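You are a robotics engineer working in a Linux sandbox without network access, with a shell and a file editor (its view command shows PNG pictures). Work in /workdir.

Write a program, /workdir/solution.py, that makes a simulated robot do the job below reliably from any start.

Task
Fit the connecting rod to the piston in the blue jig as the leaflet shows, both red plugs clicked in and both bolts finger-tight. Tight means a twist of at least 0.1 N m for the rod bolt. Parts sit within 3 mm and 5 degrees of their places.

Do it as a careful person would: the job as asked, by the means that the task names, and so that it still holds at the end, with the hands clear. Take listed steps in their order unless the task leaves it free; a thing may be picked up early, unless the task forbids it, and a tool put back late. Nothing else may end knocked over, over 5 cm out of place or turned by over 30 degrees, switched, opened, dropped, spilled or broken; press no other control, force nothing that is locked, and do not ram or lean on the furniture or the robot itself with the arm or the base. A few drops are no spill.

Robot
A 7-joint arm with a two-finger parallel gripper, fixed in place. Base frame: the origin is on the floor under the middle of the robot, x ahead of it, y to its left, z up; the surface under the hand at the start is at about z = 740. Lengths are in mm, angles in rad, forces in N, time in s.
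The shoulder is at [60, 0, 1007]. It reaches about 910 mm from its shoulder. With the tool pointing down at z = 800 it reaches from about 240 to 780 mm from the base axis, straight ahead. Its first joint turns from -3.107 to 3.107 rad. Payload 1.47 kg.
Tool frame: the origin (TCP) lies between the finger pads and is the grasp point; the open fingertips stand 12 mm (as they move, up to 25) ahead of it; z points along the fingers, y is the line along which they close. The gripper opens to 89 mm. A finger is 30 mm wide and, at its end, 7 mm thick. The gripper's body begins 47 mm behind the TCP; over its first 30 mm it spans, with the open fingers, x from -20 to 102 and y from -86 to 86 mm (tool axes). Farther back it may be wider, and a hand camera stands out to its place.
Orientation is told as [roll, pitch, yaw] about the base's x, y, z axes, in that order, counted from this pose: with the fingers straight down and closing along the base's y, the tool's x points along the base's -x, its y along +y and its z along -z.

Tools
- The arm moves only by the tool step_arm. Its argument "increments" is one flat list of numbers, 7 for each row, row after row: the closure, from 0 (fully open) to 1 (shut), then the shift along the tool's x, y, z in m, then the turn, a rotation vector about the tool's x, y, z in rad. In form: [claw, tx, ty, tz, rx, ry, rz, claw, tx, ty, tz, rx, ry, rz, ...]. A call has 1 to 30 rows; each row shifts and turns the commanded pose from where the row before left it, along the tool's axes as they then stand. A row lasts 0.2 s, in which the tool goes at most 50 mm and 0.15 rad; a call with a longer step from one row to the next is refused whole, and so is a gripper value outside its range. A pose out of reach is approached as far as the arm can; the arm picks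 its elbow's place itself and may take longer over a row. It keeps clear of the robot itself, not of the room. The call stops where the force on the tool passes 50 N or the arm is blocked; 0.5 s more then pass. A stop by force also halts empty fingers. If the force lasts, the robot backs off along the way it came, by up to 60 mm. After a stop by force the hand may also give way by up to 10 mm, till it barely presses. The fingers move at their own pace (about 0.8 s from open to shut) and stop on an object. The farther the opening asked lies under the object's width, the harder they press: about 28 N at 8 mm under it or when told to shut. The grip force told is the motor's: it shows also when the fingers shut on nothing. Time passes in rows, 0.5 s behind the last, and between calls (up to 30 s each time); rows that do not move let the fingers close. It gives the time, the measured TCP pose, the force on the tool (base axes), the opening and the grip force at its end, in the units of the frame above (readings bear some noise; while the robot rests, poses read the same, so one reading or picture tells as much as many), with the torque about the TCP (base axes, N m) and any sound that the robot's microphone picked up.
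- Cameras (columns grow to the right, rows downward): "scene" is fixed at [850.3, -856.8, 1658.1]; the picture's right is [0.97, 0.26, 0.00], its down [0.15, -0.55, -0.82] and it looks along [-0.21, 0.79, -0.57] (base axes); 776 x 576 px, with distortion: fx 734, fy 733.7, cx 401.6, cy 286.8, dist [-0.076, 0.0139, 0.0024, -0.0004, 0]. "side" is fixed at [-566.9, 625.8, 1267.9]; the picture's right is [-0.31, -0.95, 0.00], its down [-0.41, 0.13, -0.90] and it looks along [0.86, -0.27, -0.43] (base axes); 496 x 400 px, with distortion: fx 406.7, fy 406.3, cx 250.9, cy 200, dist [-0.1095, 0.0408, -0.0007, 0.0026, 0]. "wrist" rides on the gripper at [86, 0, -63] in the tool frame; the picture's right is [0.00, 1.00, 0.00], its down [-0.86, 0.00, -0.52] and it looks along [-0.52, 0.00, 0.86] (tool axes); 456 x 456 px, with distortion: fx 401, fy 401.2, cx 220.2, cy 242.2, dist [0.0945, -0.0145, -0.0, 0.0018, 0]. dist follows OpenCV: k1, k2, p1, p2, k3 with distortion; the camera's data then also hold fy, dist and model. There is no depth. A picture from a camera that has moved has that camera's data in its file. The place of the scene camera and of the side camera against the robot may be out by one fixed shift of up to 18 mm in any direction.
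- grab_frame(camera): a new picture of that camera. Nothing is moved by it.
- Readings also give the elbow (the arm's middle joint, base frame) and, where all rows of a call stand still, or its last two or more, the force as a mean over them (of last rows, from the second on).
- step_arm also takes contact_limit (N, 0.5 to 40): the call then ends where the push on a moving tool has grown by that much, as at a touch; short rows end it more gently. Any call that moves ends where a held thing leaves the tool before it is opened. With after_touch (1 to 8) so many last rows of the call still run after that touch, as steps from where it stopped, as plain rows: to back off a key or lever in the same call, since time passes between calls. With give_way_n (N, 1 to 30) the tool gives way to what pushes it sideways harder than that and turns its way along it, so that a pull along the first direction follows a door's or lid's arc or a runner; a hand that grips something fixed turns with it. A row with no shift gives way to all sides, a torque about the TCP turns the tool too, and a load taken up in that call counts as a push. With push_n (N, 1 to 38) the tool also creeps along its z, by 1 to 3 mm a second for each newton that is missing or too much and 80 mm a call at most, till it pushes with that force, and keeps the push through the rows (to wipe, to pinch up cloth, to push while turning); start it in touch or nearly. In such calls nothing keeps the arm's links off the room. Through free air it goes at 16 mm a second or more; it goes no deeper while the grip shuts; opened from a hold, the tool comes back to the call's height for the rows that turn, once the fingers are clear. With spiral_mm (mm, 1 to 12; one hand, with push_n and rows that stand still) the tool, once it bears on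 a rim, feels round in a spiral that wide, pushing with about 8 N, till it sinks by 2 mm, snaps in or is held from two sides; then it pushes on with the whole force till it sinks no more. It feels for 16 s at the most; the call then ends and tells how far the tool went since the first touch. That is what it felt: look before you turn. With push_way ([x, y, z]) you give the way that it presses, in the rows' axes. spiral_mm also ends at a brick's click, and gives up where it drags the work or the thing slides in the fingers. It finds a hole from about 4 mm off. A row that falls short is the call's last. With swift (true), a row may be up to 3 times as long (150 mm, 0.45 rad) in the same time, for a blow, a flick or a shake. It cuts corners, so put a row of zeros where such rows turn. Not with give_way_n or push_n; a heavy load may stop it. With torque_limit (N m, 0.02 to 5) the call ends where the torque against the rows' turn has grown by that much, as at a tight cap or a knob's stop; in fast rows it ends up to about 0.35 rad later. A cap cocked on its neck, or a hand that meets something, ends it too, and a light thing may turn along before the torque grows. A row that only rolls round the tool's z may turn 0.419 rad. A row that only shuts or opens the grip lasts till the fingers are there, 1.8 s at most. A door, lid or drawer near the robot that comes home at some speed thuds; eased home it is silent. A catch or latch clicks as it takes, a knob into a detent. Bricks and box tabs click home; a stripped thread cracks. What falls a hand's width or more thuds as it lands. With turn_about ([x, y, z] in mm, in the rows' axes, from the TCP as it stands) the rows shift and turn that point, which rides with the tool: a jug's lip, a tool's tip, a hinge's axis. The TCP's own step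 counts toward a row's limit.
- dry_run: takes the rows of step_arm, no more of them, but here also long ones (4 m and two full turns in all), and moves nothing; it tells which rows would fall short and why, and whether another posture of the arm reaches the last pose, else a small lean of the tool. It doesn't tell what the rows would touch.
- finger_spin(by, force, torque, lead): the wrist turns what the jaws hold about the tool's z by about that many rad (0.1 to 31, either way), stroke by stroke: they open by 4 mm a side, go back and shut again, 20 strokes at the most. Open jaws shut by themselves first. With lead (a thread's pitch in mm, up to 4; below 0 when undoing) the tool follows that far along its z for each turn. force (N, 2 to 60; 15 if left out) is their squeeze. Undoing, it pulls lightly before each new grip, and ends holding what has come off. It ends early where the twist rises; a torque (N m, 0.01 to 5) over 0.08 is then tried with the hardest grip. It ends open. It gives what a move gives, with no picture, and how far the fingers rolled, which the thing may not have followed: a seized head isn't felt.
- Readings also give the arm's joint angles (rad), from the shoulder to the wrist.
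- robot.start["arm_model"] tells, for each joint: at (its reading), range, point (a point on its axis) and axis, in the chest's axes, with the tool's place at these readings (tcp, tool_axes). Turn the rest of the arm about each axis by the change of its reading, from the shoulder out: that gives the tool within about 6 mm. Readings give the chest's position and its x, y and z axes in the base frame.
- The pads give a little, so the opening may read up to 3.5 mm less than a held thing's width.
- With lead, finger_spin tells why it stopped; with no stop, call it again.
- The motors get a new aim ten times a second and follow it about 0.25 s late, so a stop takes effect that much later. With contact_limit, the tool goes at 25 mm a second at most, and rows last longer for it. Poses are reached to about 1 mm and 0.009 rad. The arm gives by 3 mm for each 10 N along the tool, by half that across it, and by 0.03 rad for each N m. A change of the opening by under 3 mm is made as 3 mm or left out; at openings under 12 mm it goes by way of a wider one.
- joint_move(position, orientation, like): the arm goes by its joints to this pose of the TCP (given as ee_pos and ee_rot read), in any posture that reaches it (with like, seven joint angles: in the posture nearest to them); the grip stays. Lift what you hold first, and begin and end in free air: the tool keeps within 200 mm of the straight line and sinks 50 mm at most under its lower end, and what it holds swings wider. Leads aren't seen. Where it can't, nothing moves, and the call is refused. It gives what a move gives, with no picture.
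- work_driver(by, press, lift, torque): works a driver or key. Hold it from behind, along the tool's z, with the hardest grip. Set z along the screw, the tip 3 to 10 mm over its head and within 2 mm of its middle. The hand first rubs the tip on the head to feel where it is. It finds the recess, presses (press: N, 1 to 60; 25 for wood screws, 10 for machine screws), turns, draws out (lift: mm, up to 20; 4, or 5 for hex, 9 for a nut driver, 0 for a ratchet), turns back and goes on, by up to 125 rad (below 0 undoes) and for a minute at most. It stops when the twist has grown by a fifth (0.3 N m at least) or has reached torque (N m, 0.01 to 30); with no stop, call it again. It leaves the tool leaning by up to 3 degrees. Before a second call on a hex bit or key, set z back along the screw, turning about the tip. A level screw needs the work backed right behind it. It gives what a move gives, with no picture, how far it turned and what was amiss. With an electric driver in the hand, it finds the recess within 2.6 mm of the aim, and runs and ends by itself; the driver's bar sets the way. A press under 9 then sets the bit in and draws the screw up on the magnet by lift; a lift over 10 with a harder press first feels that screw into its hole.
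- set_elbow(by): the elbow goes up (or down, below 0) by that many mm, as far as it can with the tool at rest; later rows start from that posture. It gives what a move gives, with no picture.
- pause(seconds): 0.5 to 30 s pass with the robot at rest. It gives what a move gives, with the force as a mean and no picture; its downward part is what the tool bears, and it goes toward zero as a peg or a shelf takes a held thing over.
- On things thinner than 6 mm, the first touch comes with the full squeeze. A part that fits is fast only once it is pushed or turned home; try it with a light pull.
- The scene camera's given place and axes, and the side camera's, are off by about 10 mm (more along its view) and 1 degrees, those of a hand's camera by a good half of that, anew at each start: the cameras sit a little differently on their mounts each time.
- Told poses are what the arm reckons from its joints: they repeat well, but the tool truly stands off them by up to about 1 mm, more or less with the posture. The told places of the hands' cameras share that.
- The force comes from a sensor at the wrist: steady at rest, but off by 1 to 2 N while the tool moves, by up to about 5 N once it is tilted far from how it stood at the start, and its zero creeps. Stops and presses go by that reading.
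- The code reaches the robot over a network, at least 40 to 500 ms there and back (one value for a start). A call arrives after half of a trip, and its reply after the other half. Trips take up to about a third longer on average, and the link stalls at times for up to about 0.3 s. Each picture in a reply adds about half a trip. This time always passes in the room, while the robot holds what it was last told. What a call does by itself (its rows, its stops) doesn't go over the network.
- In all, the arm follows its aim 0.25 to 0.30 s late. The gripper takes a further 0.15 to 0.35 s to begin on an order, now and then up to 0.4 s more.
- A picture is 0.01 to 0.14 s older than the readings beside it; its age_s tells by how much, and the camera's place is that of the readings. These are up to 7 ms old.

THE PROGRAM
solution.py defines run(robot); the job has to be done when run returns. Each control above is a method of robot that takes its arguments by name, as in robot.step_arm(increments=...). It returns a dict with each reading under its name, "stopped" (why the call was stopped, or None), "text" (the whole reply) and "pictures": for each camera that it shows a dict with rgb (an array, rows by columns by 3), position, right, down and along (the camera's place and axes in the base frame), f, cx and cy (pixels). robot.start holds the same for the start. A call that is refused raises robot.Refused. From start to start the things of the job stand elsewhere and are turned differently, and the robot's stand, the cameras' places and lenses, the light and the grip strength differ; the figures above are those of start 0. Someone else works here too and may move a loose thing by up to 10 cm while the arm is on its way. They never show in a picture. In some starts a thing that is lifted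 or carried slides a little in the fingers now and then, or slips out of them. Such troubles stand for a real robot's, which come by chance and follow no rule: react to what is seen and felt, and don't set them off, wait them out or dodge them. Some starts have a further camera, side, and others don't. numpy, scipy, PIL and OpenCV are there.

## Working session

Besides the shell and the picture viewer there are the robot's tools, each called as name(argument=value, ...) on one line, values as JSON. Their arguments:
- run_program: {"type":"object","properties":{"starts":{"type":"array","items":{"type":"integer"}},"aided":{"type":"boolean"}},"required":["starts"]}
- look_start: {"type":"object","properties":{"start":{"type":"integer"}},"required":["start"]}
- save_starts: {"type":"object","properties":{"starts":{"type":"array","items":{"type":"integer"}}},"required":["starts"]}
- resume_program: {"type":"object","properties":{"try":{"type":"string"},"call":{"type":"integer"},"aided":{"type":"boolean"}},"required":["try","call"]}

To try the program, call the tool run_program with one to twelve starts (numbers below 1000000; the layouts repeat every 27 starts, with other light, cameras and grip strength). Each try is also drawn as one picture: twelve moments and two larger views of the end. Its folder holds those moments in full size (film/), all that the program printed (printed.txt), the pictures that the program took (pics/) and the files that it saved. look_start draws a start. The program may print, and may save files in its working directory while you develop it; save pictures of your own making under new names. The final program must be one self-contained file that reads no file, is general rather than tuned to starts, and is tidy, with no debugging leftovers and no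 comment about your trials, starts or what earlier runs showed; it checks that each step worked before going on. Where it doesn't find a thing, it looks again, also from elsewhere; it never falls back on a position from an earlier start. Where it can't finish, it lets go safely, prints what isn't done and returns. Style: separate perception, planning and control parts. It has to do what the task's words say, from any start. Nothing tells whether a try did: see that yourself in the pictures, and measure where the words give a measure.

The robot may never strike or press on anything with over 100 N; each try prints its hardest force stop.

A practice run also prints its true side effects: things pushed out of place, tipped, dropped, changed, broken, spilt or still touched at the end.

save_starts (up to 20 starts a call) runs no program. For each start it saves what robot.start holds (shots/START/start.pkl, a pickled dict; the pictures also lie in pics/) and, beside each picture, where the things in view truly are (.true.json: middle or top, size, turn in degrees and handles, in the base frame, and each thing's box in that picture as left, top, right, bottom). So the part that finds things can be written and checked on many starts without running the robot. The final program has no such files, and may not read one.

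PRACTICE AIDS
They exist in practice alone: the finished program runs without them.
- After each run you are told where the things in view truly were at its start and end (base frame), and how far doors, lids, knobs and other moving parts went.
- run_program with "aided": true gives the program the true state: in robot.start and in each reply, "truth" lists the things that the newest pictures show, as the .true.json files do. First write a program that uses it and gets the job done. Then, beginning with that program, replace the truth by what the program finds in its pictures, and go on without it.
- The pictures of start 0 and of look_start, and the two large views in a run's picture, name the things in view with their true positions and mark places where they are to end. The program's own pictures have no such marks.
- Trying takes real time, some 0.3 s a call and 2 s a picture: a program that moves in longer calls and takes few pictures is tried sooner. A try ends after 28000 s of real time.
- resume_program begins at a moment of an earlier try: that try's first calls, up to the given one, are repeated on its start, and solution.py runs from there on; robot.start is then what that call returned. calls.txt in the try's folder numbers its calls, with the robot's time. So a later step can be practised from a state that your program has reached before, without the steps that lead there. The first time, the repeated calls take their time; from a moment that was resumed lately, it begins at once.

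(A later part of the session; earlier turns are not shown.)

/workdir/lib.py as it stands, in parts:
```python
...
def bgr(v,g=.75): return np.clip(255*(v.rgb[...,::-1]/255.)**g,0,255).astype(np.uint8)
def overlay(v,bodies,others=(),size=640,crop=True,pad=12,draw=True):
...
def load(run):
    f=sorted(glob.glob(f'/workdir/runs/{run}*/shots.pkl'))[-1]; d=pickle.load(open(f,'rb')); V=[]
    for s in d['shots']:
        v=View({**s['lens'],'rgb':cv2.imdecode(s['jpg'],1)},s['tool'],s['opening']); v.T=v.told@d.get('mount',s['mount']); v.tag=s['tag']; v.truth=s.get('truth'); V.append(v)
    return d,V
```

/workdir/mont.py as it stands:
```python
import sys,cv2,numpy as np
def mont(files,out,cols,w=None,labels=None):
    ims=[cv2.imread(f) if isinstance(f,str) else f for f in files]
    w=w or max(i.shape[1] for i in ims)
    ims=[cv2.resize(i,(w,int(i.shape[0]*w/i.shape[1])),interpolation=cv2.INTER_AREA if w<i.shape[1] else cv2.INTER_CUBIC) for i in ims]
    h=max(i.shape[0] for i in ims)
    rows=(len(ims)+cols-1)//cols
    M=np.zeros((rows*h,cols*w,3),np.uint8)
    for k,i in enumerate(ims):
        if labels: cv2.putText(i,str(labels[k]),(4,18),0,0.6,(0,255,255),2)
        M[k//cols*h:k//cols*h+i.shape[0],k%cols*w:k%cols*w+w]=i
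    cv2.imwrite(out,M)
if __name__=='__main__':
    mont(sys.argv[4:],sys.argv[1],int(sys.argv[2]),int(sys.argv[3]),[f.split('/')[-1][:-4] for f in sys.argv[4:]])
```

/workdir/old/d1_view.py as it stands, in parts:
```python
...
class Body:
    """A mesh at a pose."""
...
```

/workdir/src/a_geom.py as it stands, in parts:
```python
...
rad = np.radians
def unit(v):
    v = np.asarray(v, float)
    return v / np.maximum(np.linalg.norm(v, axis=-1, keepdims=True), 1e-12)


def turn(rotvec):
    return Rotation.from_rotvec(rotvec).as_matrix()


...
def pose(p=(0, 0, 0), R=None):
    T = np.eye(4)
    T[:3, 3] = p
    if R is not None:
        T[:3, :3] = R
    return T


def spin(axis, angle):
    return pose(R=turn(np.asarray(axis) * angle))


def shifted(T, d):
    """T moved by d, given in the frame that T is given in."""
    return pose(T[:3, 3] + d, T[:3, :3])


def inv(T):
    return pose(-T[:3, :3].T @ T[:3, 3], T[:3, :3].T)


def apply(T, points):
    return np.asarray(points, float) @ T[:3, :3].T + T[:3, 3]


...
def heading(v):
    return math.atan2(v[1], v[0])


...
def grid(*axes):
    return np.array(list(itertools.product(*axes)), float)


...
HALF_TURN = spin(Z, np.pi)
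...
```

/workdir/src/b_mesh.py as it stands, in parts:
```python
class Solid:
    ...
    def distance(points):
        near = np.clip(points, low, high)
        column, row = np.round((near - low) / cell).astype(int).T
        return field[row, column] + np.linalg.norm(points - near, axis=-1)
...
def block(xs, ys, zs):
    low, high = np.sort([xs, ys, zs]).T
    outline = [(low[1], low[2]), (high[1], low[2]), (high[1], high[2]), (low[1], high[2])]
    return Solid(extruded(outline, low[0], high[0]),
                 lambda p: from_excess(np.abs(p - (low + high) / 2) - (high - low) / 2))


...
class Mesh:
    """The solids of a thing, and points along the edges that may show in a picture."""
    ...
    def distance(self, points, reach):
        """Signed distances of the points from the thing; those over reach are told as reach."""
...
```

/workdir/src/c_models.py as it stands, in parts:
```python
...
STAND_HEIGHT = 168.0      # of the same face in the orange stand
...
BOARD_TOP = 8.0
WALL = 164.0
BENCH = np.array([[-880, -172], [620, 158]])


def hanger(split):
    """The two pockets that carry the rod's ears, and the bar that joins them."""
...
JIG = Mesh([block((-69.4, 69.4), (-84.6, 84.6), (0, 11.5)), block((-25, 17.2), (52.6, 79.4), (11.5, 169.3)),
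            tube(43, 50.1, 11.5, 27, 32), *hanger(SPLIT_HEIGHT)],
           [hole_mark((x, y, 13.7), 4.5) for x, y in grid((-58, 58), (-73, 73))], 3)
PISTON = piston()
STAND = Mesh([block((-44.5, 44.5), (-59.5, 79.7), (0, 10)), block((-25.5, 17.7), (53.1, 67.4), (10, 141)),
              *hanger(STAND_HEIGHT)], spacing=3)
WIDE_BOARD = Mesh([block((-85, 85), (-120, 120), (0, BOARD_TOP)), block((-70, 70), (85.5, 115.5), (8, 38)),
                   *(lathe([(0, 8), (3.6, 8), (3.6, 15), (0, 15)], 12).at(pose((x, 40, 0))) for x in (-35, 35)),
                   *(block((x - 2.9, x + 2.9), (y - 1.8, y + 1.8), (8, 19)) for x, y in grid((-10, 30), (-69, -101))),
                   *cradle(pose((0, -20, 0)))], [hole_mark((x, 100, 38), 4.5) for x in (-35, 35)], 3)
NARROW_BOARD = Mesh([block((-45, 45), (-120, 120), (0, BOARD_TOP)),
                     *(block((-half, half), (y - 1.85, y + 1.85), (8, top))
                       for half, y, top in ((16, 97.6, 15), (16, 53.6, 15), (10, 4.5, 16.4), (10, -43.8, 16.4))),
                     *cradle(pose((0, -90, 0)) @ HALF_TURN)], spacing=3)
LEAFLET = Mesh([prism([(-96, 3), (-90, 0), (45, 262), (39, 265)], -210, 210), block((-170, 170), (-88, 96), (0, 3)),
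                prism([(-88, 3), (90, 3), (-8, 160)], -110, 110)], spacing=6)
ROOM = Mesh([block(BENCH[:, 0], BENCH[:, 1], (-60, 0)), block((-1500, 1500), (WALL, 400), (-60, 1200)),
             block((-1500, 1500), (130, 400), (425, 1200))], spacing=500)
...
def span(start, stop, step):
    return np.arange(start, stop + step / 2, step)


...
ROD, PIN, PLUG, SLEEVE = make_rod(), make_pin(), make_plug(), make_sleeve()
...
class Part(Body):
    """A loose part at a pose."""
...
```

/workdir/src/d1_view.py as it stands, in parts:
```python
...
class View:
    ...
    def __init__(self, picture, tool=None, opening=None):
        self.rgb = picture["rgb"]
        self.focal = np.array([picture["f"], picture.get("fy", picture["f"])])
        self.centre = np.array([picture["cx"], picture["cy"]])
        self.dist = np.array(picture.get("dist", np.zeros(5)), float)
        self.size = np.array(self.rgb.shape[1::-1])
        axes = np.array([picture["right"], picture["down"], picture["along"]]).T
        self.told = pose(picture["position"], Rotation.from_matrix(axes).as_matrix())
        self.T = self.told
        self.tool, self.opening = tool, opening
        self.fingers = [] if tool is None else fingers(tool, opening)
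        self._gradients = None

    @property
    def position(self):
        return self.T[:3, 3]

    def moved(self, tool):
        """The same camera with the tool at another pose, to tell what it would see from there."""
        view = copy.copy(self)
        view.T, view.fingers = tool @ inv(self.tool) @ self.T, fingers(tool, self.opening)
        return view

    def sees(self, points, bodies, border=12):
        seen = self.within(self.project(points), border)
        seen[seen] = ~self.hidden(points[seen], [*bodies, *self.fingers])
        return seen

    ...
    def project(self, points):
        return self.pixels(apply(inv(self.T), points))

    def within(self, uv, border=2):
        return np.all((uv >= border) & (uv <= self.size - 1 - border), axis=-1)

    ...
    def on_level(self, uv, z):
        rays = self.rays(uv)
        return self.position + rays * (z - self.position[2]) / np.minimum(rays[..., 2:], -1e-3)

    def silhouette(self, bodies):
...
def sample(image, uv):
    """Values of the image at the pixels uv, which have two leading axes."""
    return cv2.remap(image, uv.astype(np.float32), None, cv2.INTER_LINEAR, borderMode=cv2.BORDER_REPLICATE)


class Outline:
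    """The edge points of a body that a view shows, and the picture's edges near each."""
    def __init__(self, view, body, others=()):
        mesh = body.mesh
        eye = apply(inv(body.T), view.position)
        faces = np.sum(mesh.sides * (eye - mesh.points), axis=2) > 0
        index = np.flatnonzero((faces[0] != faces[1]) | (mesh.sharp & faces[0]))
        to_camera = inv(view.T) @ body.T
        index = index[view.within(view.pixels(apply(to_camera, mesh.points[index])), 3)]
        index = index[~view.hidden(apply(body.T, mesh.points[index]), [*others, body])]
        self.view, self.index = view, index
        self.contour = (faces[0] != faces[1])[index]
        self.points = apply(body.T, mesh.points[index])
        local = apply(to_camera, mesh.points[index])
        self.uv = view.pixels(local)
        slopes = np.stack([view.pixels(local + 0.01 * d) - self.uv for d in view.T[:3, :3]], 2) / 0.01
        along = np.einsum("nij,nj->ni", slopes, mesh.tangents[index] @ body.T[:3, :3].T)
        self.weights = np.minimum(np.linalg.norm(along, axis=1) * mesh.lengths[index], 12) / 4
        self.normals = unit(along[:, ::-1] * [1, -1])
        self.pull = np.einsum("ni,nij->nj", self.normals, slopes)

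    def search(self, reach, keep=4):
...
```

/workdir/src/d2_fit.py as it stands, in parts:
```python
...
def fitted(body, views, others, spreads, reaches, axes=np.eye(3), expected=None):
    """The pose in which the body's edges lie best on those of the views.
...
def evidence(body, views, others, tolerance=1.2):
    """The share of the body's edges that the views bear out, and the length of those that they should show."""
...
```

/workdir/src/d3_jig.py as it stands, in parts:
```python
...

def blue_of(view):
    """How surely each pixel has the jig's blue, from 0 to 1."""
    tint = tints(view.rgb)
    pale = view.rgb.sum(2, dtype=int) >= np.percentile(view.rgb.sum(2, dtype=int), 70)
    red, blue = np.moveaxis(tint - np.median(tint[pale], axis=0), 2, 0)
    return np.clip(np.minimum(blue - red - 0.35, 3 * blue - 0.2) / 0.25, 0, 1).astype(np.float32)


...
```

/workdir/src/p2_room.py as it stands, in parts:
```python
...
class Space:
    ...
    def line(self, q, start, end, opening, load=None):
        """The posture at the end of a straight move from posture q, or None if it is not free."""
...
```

View /workdir/v/a.png

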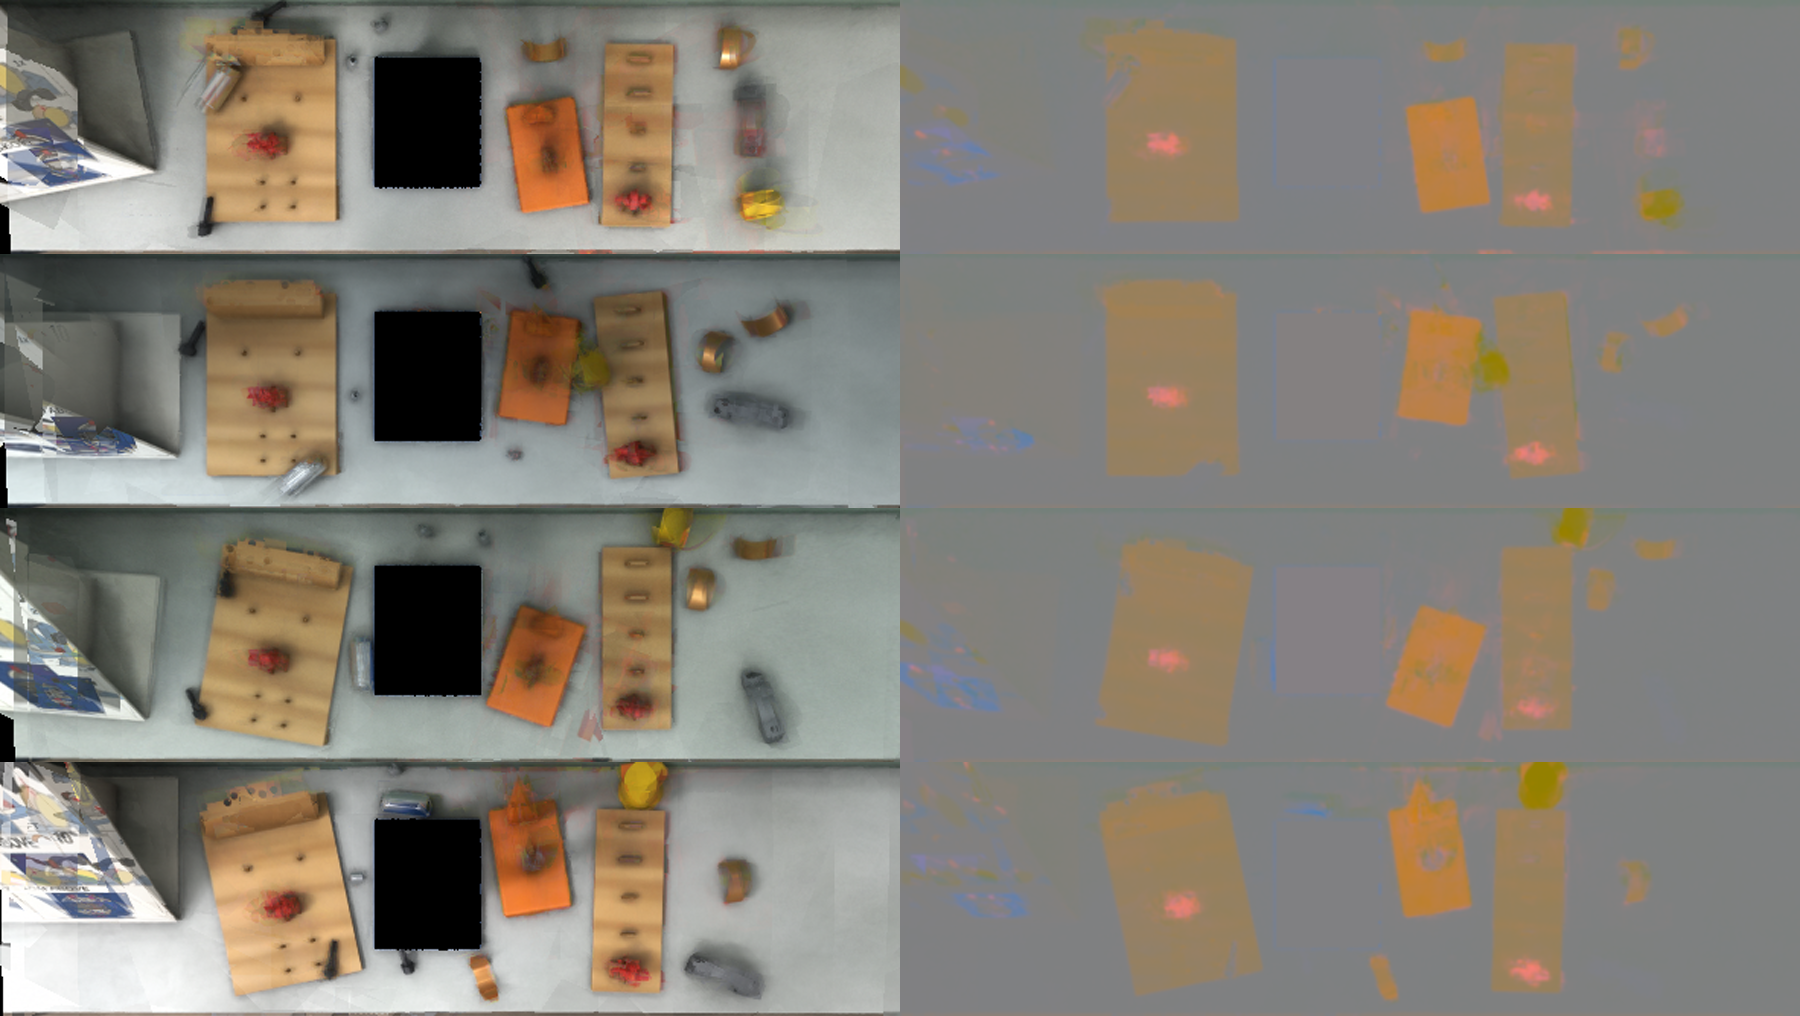

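```bash
cd /workdir; python - <<'P'
s=open('src/d1_view.py').read()
s=s.replace('''        self._gradients = None

''','''
''')
s=s.replace('''    @property
    def gradients(self):
        if self._gradients is None:
            smooth = cv2.GaussianBlur(self.rgb.astype(np.float32), (0, 0), 0.7)
            self._gradients = [cv2.Scharr(smooth, -1, *d, scale=1 / 32) for d in ((1, 0), (0, 1))]
        return self._gradients
''','''    @functools.cached_property
    def gradients(self):
        smooth = cv2.GaussianBlur(self.rgb.astype(np.float32), (0, 0), 0.7)
        return [cv2.Scharr(smooth, -1, *d, scale=1 / 32) for d in ((1, 0), (0, 1))]

    @functools.cached_property
    def tints(self):
        """Logarithms of red over green and of blue over green; dark pixels count as grey."""
        logs = np.log(cv2.GaussianBlur(self.rgb.astype(np.float32), (0, 0), 0.8) + 12)
        return logs[..., [0, 2]] - logs[..., 1:2]
''')
s=s.replace('''        self.pull = np.einsum("ni,nij->nj", self.normals, slopes)
''','''        self.slopes, self.pull = slopes, np.einsum("ni,nij->nj", self.normals, slopes)
        self.strokes = along * mesh.lengths[index, None]

    def draw(self, mask, width):
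        ends = np.stack([self.uv - self.strokes / 2, self.uv + self.strokes / 2], 1)
        cv2.polylines(mask, np.round(ends * 8).astype(np.int32), False, 1, width, shift=3)
''')
s=s.replace('''        self.view, self.index = view, index
        self.contour = (faces[0] != faces[1])[index]
        self.points = apply(body.T, mesh.points[index])
''','''        self.view, self.points = view, apply(body.T, mesh.points[index])
''')
open('src/d1_view.py','w').write(s)
s=open('src/d3_jig.py').read()
s=s[s.index('def blue_of'):].replace("    tint = tints(view.rgb)\n","").replace("np.moveaxis(tint - np.median(tint[pale], axis=0), 2, 0)","np.moveaxis(view.tints - np.median(view.tints[pale], axis=0), 2, 0)")
open('src/d3_jig.py','w').write(s)
s=open('src/c_models.py').read()
s=s.replace('''ROOM = Mesh''','''BENCH_TOP = Mesh([block(BENCH[:, 0], BENCH[:, 1], (-30, 0))], spacing=12)
ROOM = Mesh''')
s=s.replace('''BENCH = np.array([[-880, -172], [620, 158]])
''','''BENCH = np.array([[-880, -172], [620, 158]])
TINTS = {"grey": (0, 0), "wood": (0.22, -0.4), "copper": (0.35, -0.5), "orange": (0.62, -0.72), "red": (1.0, 0),
         "yellow": (0.17, -1.15), "blue": (-0.5, 0.42)}
''').replace('"steel"','"grey"')
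open('src/c_models.py','w').write(s)
P
cat > src/d4_fixtures.py <<'E'
class Clues:
    """What a view shows besides the known bodies: edges, sorted by their direction, and colours."""

    DIRECTIONS = 8

    def __init__(self, view, white, solid, flat):
        """Things may lie on the flat bodies, but not on the solid ones."""
        self.view, self.tints = view, view.tints - white
        covered = view.silhouette([*solid, *view.fingers]).astype(np.uint8)
        self.free = cv2.dilate(covered, np.ones((5, 5))) == 0
        known = 1 - self.free.astype(np.uint8)
        for body in flat:
            Outline(view, body, [other for other in flat if other is not body]).draw(known, 4)
        self.unknown = known == 0
        gx, gy = view.gradients
        xx, xy, yy = (np.einsum("ijk,ijk->ij", a, b) for a, b in ((gx, gx), (gx, gy), (gy, gy)))
        floor = 1.0 + np.median(np.sqrt(xx + yy))
        self.edges = []
        for angle in np.arange(self.DIRECTIONS) * np.pi / self.DIRECTIONS:
            across = np.maximum(xx * math.cos(angle) ** 2 + xy * math.sin(2 * angle) + yy * math.sin(angle) ** 2, 0)
            clear = np.maximum(np.sqrt(across) - 1.5 * np.sqrt(np.abs(xx + yy - across)) - floor, 0) * self.unknown
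            self.edges.append(cv2.GaussianBlur(cv2.dilate(clear / (clear + 6), np.ones((3, 3))), (0, 0), 1.0))
        self.edges = np.array(self.edges)

    def support(self, body, others, shifts):
        """For each shift of the body, how far its outline runs along edges, less what chance would give."""
        outline = Outline(self.view, body, [*others, *self.view.fingers])
        some = slice(None, None, 1 + len(outline.uv) // 70)
        uv = outline.uv[some] + np.einsum("nij,sj->sni", outline.slopes[some], shifts, optimize=True)
        column, row = np.moveaxis(np.clip(np.rint(uv).astype(int), 0, self.view.size - 1), 2, 0)
        angles = np.arctan2(*outline.normals[some].T[::-1])
        direction = np.rint(angles / np.pi * self.DIRECTIONS).astype(int) % self.DIRECTIONS
        found = self.edges[direction, row, column] - np.where(self.unknown[row, column], 0.3, 0.1)
        return found @ outline.weights[some] * some.step


def best_shift(body, clues, others, shifts):
    """The support of the body at the best of the shifts, and its pose there."""
    support = sum(clue.support(body, others, shifts) for clue in clues)
    return support.max(), shifted(body.T, shifts[np.argmax(support)])


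class Chart:
    """A map of the bench as seen from above, in the jig's frame."""

    CELL = 3.0

    def __init__(self, jig):
        self.jig = jig
        xs, ys = span(-480, BENCH[1, 0], self.CELL), span(BENCH[0, 1], BENCH[1, 1], self.CELL)
        self.points = apply(jig, np.stack([*np.meshgrid(xs, ys), np.zeros((len(ys), len(xs)))], -1))

    def layers(self, views, images, masks, height):
        """What each image shows of the level at that height: NaN where its mask or its frame hides it."""
        found = []
        for view, image, mask in zip(views, images, masks):
            uv = view.project(self.points + height * Z)
            layer = sample(image.astype(np.float32), uv)
            layer[~view.within(uv) | (sample(mask.astype(np.uint8), uv) == 0)] = np.nan
            found.append(layer)
        return np.array(found)


def middle_values(layers, share=0.5):
    """The value at that share of the way from the least to the greatest of the layers; 0 where none has one."""
    count = np.isfinite(layers).sum(0, keepdims=True)
    rank = np.floor(share * np.maximum(count - 1, 0) + 0.5).astype(int)
    return np.nan_to_num(np.take_along_axis(np.sort(layers, axis=0), rank, 0)[0])


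def likeness(tints, colour, tolerance=0.2):
    return np.exp(-0.5 * np.sum(np.square(tints - TINTS[colour]), axis=-1) / tolerance ** 2)


def find_plate(chart, likely, mesh):
    """The pose, but for a half turn, in which the mesh's base plate best covers a likely patch of the chart."""
    low, high = mesh.solids[0].low, mesh.solids[0].high
    cells = np.stack(np.meshgrid(*[span(-55, 55, 1) * Chart.CELL] * 2), -1)
    best, found = 0.0, None
    for yaw in rad(span(-90, 87, 3)):
        beyond = np.max(np.abs(cells @ turn(Z * yaw)[:2, :2]) - (high - low)[:2] / 2, axis=-1)
        inside, around = beyond < 0, (beyond > 0) & (beyond < 14)
        fit = cv2.filter2D(likely, -1, inside / inside.sum() - around / around.sum(), borderType=cv2.BORDER_CONSTANT)
        _, most, _, (column, row) = cv2.minMaxLoc(fit)
        if most > best:
            best, found = most, pose(chart.points[row, column], chart.jig[:3, :3] @ turn(Z * yaw))
    return [found @ side @ pose(-(low + high) / 2 * [1, 1, 0]) for side in (np.eye(4), HALF_TURN)] if best > 0.2 else []


ON_BENCH = np.array([8, 8, 0.3, 0.002, 0.002, 0.1])


def best_fit(mesh, guesses, views, others, least=0.25):
    """The body, standing on the bench near one of the guesses, that the views bear out best; or None."""
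    bodies = [Body(mesh, fitted(Body(mesh, T), views, others, ON_BENCH, (10, 5, 2, 2))) for T in guesses]
    shares = [evidence(body, views, others)[0] for body in bodies]
    print([round(s,2) for s in shares])
    return bodies[int(np.argmax(shares))] if max(shares, default=0) > least else None


def find_fixtures(jig, views):
    """The bench's tint in the views, and by name those of the stand, the boards and the leaflet that they show."""
    chart, others = Chart(jig), [Body(JIG, jig), Body(PISTON, jig)]
    masks = [~view.silhouette([*others, *view.fingers]) for view in views]
    tints = middle_values(chart.layers(views, [view.tints for view in views], masks, BOARD_TOP))
    white = np.median(tints[np.linalg.norm(tints, axis=2) > 0], axis=0)
    for _ in range(2):
        white = np.median(tints[np.linalg.norm(tints - white, axis=2) < 0.2], axis=0)
    found = {}
    for name, mesh, colour in (("stand", STAND, "orange"), ("wide board", WIDE_BOARD, "wood"),
                               ("narrow board", NARROW_BOARD, "wood")):
        likely = likeness(tints - white, colour)
        for body in found.values():
            likely[body.mesh.distance(apply(inv(body.T), chart.points + 4 * Z), 5) < 3] = 0
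        body = best_fit(mesh, find_plate(chart, likely, mesh), views, [*others, *found.values()])
        if body:
            found[name] = body
    others += found.values()
    left = sorted(views, key=lambda view: np.min(apply(inv(jig), view.on_level(view.size / 2, jig[2, 3]))[0]))[:6]
    clues = [Clues(view, white, others, []) for view in left]
    shifts = grid(span(-32, 32, 4), span(-32, 32, 4), [0]) @ jig[:3, :3].T
    guesses = [best_shift(Body(LEAFLET, jig @ pose((x, y, 0), turn(Z * rad(yaw)))), clues, others, shifts)
               for x, y, yaw in grid((-600, -540, -480), (-15, 45), span(-16, 16, 2))]
    leaflet = best_fit(LEAFLET, [T for _, T in sorted(guesses, key=lambda guess: -guess[0])[:4]], left, others, 0.2)
    return white, {**found, "leaflet": leaflet} if leaflet else found


E
cat > t14.py <<'E'
exec(open('/workdir/lib.py').read())
ims=[]
for r in sys.argv[1:]:
    d,V=load(r); J=d['jig']; t=time.time(); w,F=find_fixtures(J,V); print(r,w,round(time.time()-t,1))
    for n,b in F.items(): print('  ',n,b.T[:3,3].round(1),round(np.degrees(heading(b.T[:3,0])),1))
    pickle.dump((w,{n:b.T for n,b in F.items()}),open(f'v/fix_{r}.pkl','wb'))
    left = sorted(V, key=lambda view: np.min(apply(inv(J), view.on_level(view.size / 2, J[2, 3]))[0]))[:4]
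    ims+=[overlay(v,list(F.values()),[Body(JIG,J)],456,False) for v in left]
mont(ims,'v/a.png',4,456)
E
rm v/a.png; python t14.py 029_start0 029_start9 029_start15 029_start19
```

```text
[np.float64(0.44), np.float64(0.22)]
[np.float64(0.52), np.float64(0.29)]
[np.float64(0.49), np.float64(0.4)]
[np.float64(0.28), np.float64(0.27), np.float64(0.26), np.float64(0.28)]
029_start0 [-0.01 -0.03] 4.1
   stand [624.  129.7 740.8] -36.5
   wide board [396.  418.2 740.3] -45.0
   narrow board [732.1  72.8 740.3] -46.0
   leaflet [129.9 684.7 741.3] -34.2
[np.float64(0.36), np.float64(0.17)]
[np.float64(0.27), np.float64(0.24)]
[np.float64(0.45), np.float64(0.35)]
[np.float64(0.35), np.float64(0.37), np.float64(0.34), np.float64(0.37)]
029_start9 [-0.06  0.  ] 2.6
   stand [439.9 461.3 740.6] -52.5
   wide board [197.2 714.4 740.1] -45.0
   narrow board [522.1 361.  740.2] -39.6
   leaflet [-52.3 936.2 742.8] -45.5
[np.float64(0.39), np.float64(0.18)]
[np.float64(0.49), np.float64(0.28)]
[np.float64(0.48), np.float64(0.38)]
[np.float64(0.31), np.float64(0.28), np.float64(0.28), np.float64(0.28)]
029_start15 [-0.06 -0.04] 2.6
   stand [ 429.7 -230.   741.1] -109.0
   wide board [465.4 110.2 740.1] -99.5
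   narrow board [ 475.7 -366.2  740.6] -90.0
   leaflet [479.4 482.7 743.1] -95.1
[np.float64(0.45), np.float64(0.22)]
[np.float64(0.58), np.float64(0.29)]
[np.float64(0.53), np.float64(0.4)]
[np.float64(0.35), np.float64(0.35), np.float64(0.35), np.float64(0.3)]
029_start19 [-0.01 -0.01] 2.8
   stand [ 510.1 -426.5  740.7] -81.1
   wide board [473.5 -96.5 740.4] -78.3
   narrow board [ 464.1 -554.2  740.3] -91.6
   leaflet [532.2 249.8 742.9] -89.7
```

```bash
cd /workdir; python - <<'P'
s=open('src/d4_fixtures.py').read()
s=s.replace('''        covered = view.silhouette([*solid, *view.fingers]).astype(np.uint8)
        self.free = cv2.dilate(covered, np.ones((5, 5))) == 0
        known = 1 - self.free.astype(np.uint8)
''','''        known = cv2.dilate(view.silhouette([*solid, *view.fingers]).astype(np.uint8), np.ones((5, 5)))
        self.open = (known == 0) & ~view.silhouette([Body(s, body.T) for body in flat for s in body.mesh.solids[1:]])
''')
i=s.index('ON_BENCH = ')
s=s[:i]+'''def nearest_views(views, point, screens, count):
    """The views that show the point best, from sides as different as may be."""
    seeing = [view for view in views if view.sees(point[None], screens, 25)[0]]
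    ways = np.array([view.position - point for view in seeing]).reshape(-1, 3)
    worth, chosen = 1 / np.linalg.norm(ways, axis=1), []
    for _ in range(min(count, len(seeing))):
        best = int(np.argmax(worth))
        chosen.append(seeing[best])
        worth *= np.minimum(0.3 + np.linalg.norm(unit(ways) - unit(ways[best]), axis=1), 1)
        worth[best] = 0
    return chosen


ON_BENCH = np.array([8, 8, 0.3, 0.002, 0.002, 0.1])


def find_fixture(mesh, guesses, views, others, least):
    """The body, standing on the bench near one of the guesses, that the views bear out best; or None."""
    clues = [Clues(view, 0, others, []) for view in views]
    shifts = grid(span(-33, 33, 3), span(-33, 33, 3), [0])
    guesses = sorted((best_shift(Body(mesh, T), clues, others, shifts) for T in guesses), key=lambda guess: -guess[0])
    bodies = [Body(mesh, fitted(Body(mesh, T), views, others, ON_BENCH, (8, 4, 2, 2))) for _, T in guesses[:4]]
    shares = [evidence(body, views, others)[0] for body in bodies]
    print([round(float(s),2) for s in shares])
    return bodies[int(np.argmax(shares))] if max(shares, default=0) > least else None


def find_fixtures(jig, views):
    """The bench's tint in the views, and by name those of the stand, the boards and the leaflet that they show."""
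    chart, others = Chart(jig), [Body(JIG, jig), Body(PISTON, jig)]
    masks = [~view.silhouette([*others, *view.fingers]) for view in views]
    tints = middle_values(chart.layers(views, [view.tints for view in views], masks, BOARD_TOP))
    white = np.median(tints[np.linalg.norm(tints, axis=2) > 0], axis=0)
    for _ in range(2):
        white = np.median(tints[np.linalg.norm(tints - white, axis=2) < 0.2], axis=0)
    found = {}
    for name, mesh, colour in (("stand", STAND, "orange"), ("wide board", WIDE_BOARD, "wood"),
                               ("narrow board", NARROW_BOARD, "wood")):
        likely = likeness(tints - white, colour)
        for body in found.values():
            likely[body.mesh.distance(apply(inv(body.T), chart.points + 4 * Z), 5) < 3] = 0
        guesses = [T @ spin(Z, rad(yaw)) for T in find_plate(chart, likely, mesh) for yaw in (-2, 0, 2)]
        near = nearest_views(views, guesses[0][:3, 3] + 15 * Z, others, 7) if guesses else []
        body = near and find_fixture(mesh, guesses, near, [*others, *found.values()], 0.25)
        if body:
            found[name] = body
    guesses = [jig @ pose((x, y, 0), turn(Z * rad(yaw))) for x, y, yaw in grid((-600, -540, -480), (-15, 45), span(-16, 16, 2))]
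    near = nearest_views(views, apply(jig, (-350, -40, 100)), others, 6)
    body = near and find_fixture(LEAFLET, guesses, near, [*others, *found.values()], 0.2)
    if body:
        found["leaflet"] = body
    return white, found


'''
open('src/d4_fixtures.py','w').write(s)
P
cat > src/d5_parts.py <<'E'
def stir_of(chart, clues):
    """Where on the chart all views agree that something unknown lies, from 0 to 1."""
    stirs = []
    for clue in clues:
        colourful = np.maximum(likeness(clue.tints, "red", 0.3), likeness(clue.tints, "yellow", 0.3))
        stir = np.maximum(clue.edges.max(0), colourful)
        stirs.append(cv2.GaussianBlur(cv2.morphologyEx(stir, cv2.MORPH_CLOSE, DISC), (0, 0), 2))
    views, masks = [clue.view for clue in clues], [clue.open for clue in clues]
    found = []
    for height in (6, 15, 26):
        layers = chart.layers(views, stirs, masks, height)
        found.append(middle_values(layers, 0.25) * (np.isfinite(layers).sum(0) > 1))
    return cv2.GaussianBlur(np.max(found, axis=0), (0, 0), 1)


DISC = cv2.getStructuringElement(cv2.MORPH_ELLIPSE, (15, 15))
E
cat > t15.py <<'E'
exec(open('/workdir/lib.py').read())
ims=[]
for r in sys.argv[1:]:
    d,V=load(r); J=d['jig']; t=time.time(); w,F=find_fixtures(J,V); print(r,w,round(time.time()-t,1))
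    for n,b in F.items(): print('  ',n,b.T[:3,3].round(1),round(np.degrees(heading(b.T[:3,0])),1))
    t=time.time(); solid=[Body(PISTON,J),F['leaflet'],Part(ROD,F['stand'].T@pose([0,0,STAND_HEIGHT]))]; flat=[Body(JIG,J),Body(BENCH_TOP,J),*[b for n,b in F.items() if n!='leaflet']]
    C=[Clues(v,w,solid,flat) for v in V]; t1=time.time(); S=stir_of(Chart(J),C); print(t1-t,time.time()-t1)
    ims.append(cv2.applyColorMap((S[::-1]*400).clip(0,255).astype(np.uint8),cv2.COLORMAP_JET))
mont(ims,'v/a.png',2,900)
E
rm -f v/a.png; python t15.py 029_start0 029_start9 029_start15 029_start19
```

```text
[0.42, 0.42, 0.42, 0.22]
[0.5, 0.5, 0.5, 0.28]
[0.49, 0.49, 0.49, 0.39]
[0.3, 0.3, 0.3, 0.3]
029_start0 [-0.01 -0.03] 4.2
   stand [624.  129.5 740.7] -36.5
   wide board [396.1 418.  740.4] -45.1
   narrow board [732.2  72.8 740.3] -46.0
   leaflet [129.8 684.7 741.4] -34.2
0.7191944122314453 0.7325024604797363
[0.38, 0.38, 0.38, 0.17]
[0.49, 0.49, 0.49, 0.27]
[0.45, 0.45, 0.45, 0.34]
[0.37, 0.37, 0.37, 0.36]
029_start9 [-0.06  0.  ] 4.9
   stand [439.9 461.4 740.8] -52.5
   wide board [183.9 700.9 740.4] -45.0
   narrow board [522.  361.  740.1] -39.6
   leaflet [-52.3 936.2 742.8] -45.5
1.0233078002929688 0.7288832664489746
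[0.39, 0.39, 0.39, 0.17]
[0.47, 0.47, 0.47, 0.25]
[0.49, 0.49, 0.49, 0.37]
[0.32, 0.32, 0.26, 0.32]
029_start15 [-0.06 -0.04] 4.4
   stand [ 429.8 -230.   741.1] -109.0
   wide board [465.4 110.1 740.2] -99.5
   narrow board [ 475.7 -366.2  740.5] -90.0
   leaflet [480.4 483.5 740.7] -95.1
0.8698689937591553 0.6961007118225098
[0.46, 0.46, 0.46, 0.26]
[0.57, 0.57, 0.57, 0.25]
[0.52, 0.52, 0.38, 0.52]
[0.4, 0.4, 0.4, 0.26]
029_start19 [-0.01 -0.01] 4.5
   stand [ 510.  -426.4  740.9] -81.1
   wide board [473.5 -96.6 740.5] -78.2
   narrow board [ 464.2 -554.2  740. ] -91.6
   leaflet [532.3 249.7 742.8] -89.7
0.9760181903839111 0.7102949619293213
```

View /workdir/v/a.png

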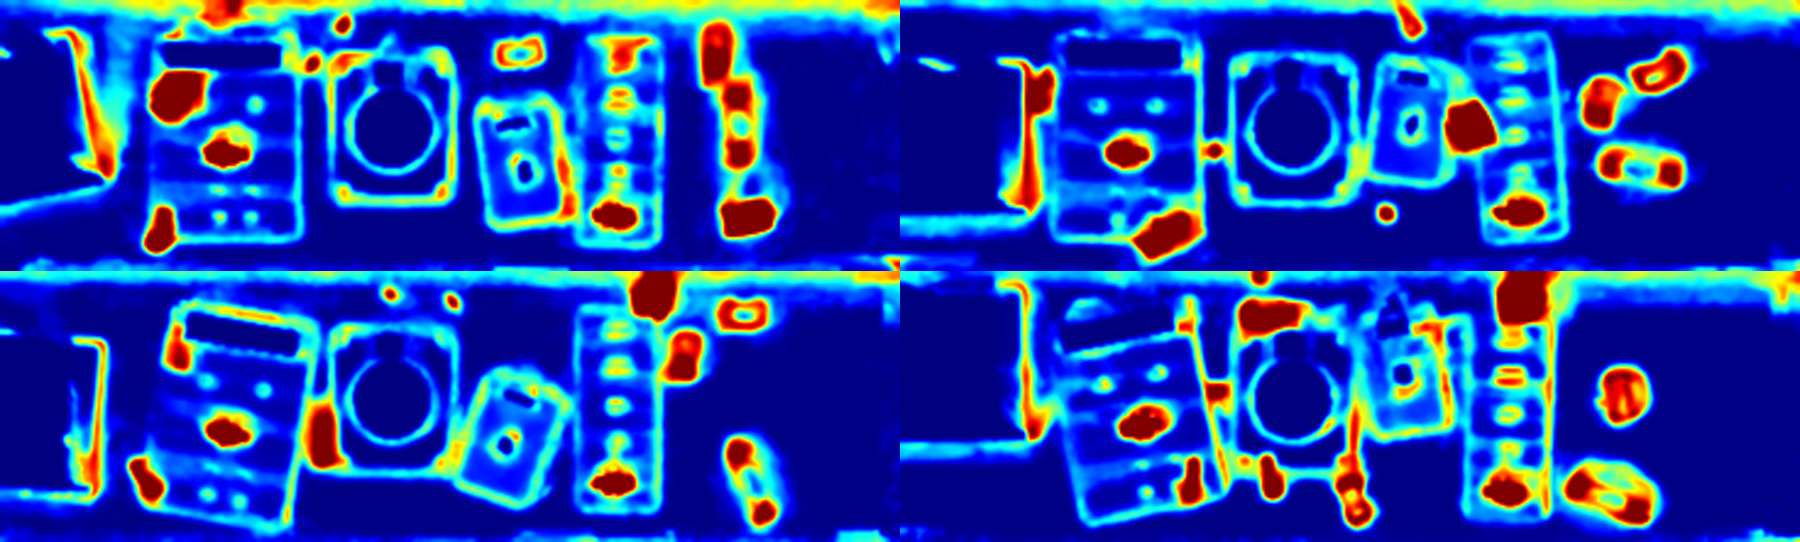

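```bash
cd /workdir; cat > t14.py <<'E'
exec(open('/workdir/lib.py').read())
ims=[]
for r in sys.argv[1:]:
    d,V=load(r); J=d['jig']; w,F=find_fixtures(J,V); B=F['leaflet']
    near=nearest_views(V,apply(B.T,[190,0,5]),[B],3)
    ims+=[overlay(v,[B,Body(BENCH_TOP,J)],[Body(JIG,J)],600,False) for v in near]
    xs,ys=span(60,260,.5),span(140,-140,-.5); P=apply(B.T,np.stack([*np.meshgrid(xs,ys),np.full((len(ys),len(xs)),3)],-1))
    S=np.array([np.where((v.within(v.project(P)))[...,None],sample(bgr(v),v.project(P)),np.nan) for v in near]); im=middle_values(S).astype(np.uint8)
    for x in range(60,260,20): cv2.putText(im,str(x),((x-60)*2,10),0,.3,(0,0,255)); cv2.line(im,((x-60)*2,0),((x-60)*2,560),(0,0,255),1)
    for y in range(-120,140,20): cv2.putText(im,str(y),(0,(140-y)*2),0,.3,(0,0,255)); cv2.line(im,(0,(140-y)*2),(400,(140-y)*2),(0,0,255),1)
    ims.append(np.pad(im,((0,39),(0,199),(0,0))))
mont(ims,'v/a.png',4,480)
E
rm -f v/a.png; python t14.py 029_start0 029_start9
```

```text
[0.42, 0.42, 0.42, 0.22]
[0.5, 0.5, 0.5, 0.28]
[0.49, 0.49, 0.49, 0.39]
[0.3, 0.3, 0.3, 0.3]
[0.38, 0.38, 0.38, 0.17]
[0.49, 0.49, 0.49, 0.27]
[0.45, 0.45, 0.45, 0.34]
[0.37, 0.37, 0.37, 0.36]
```

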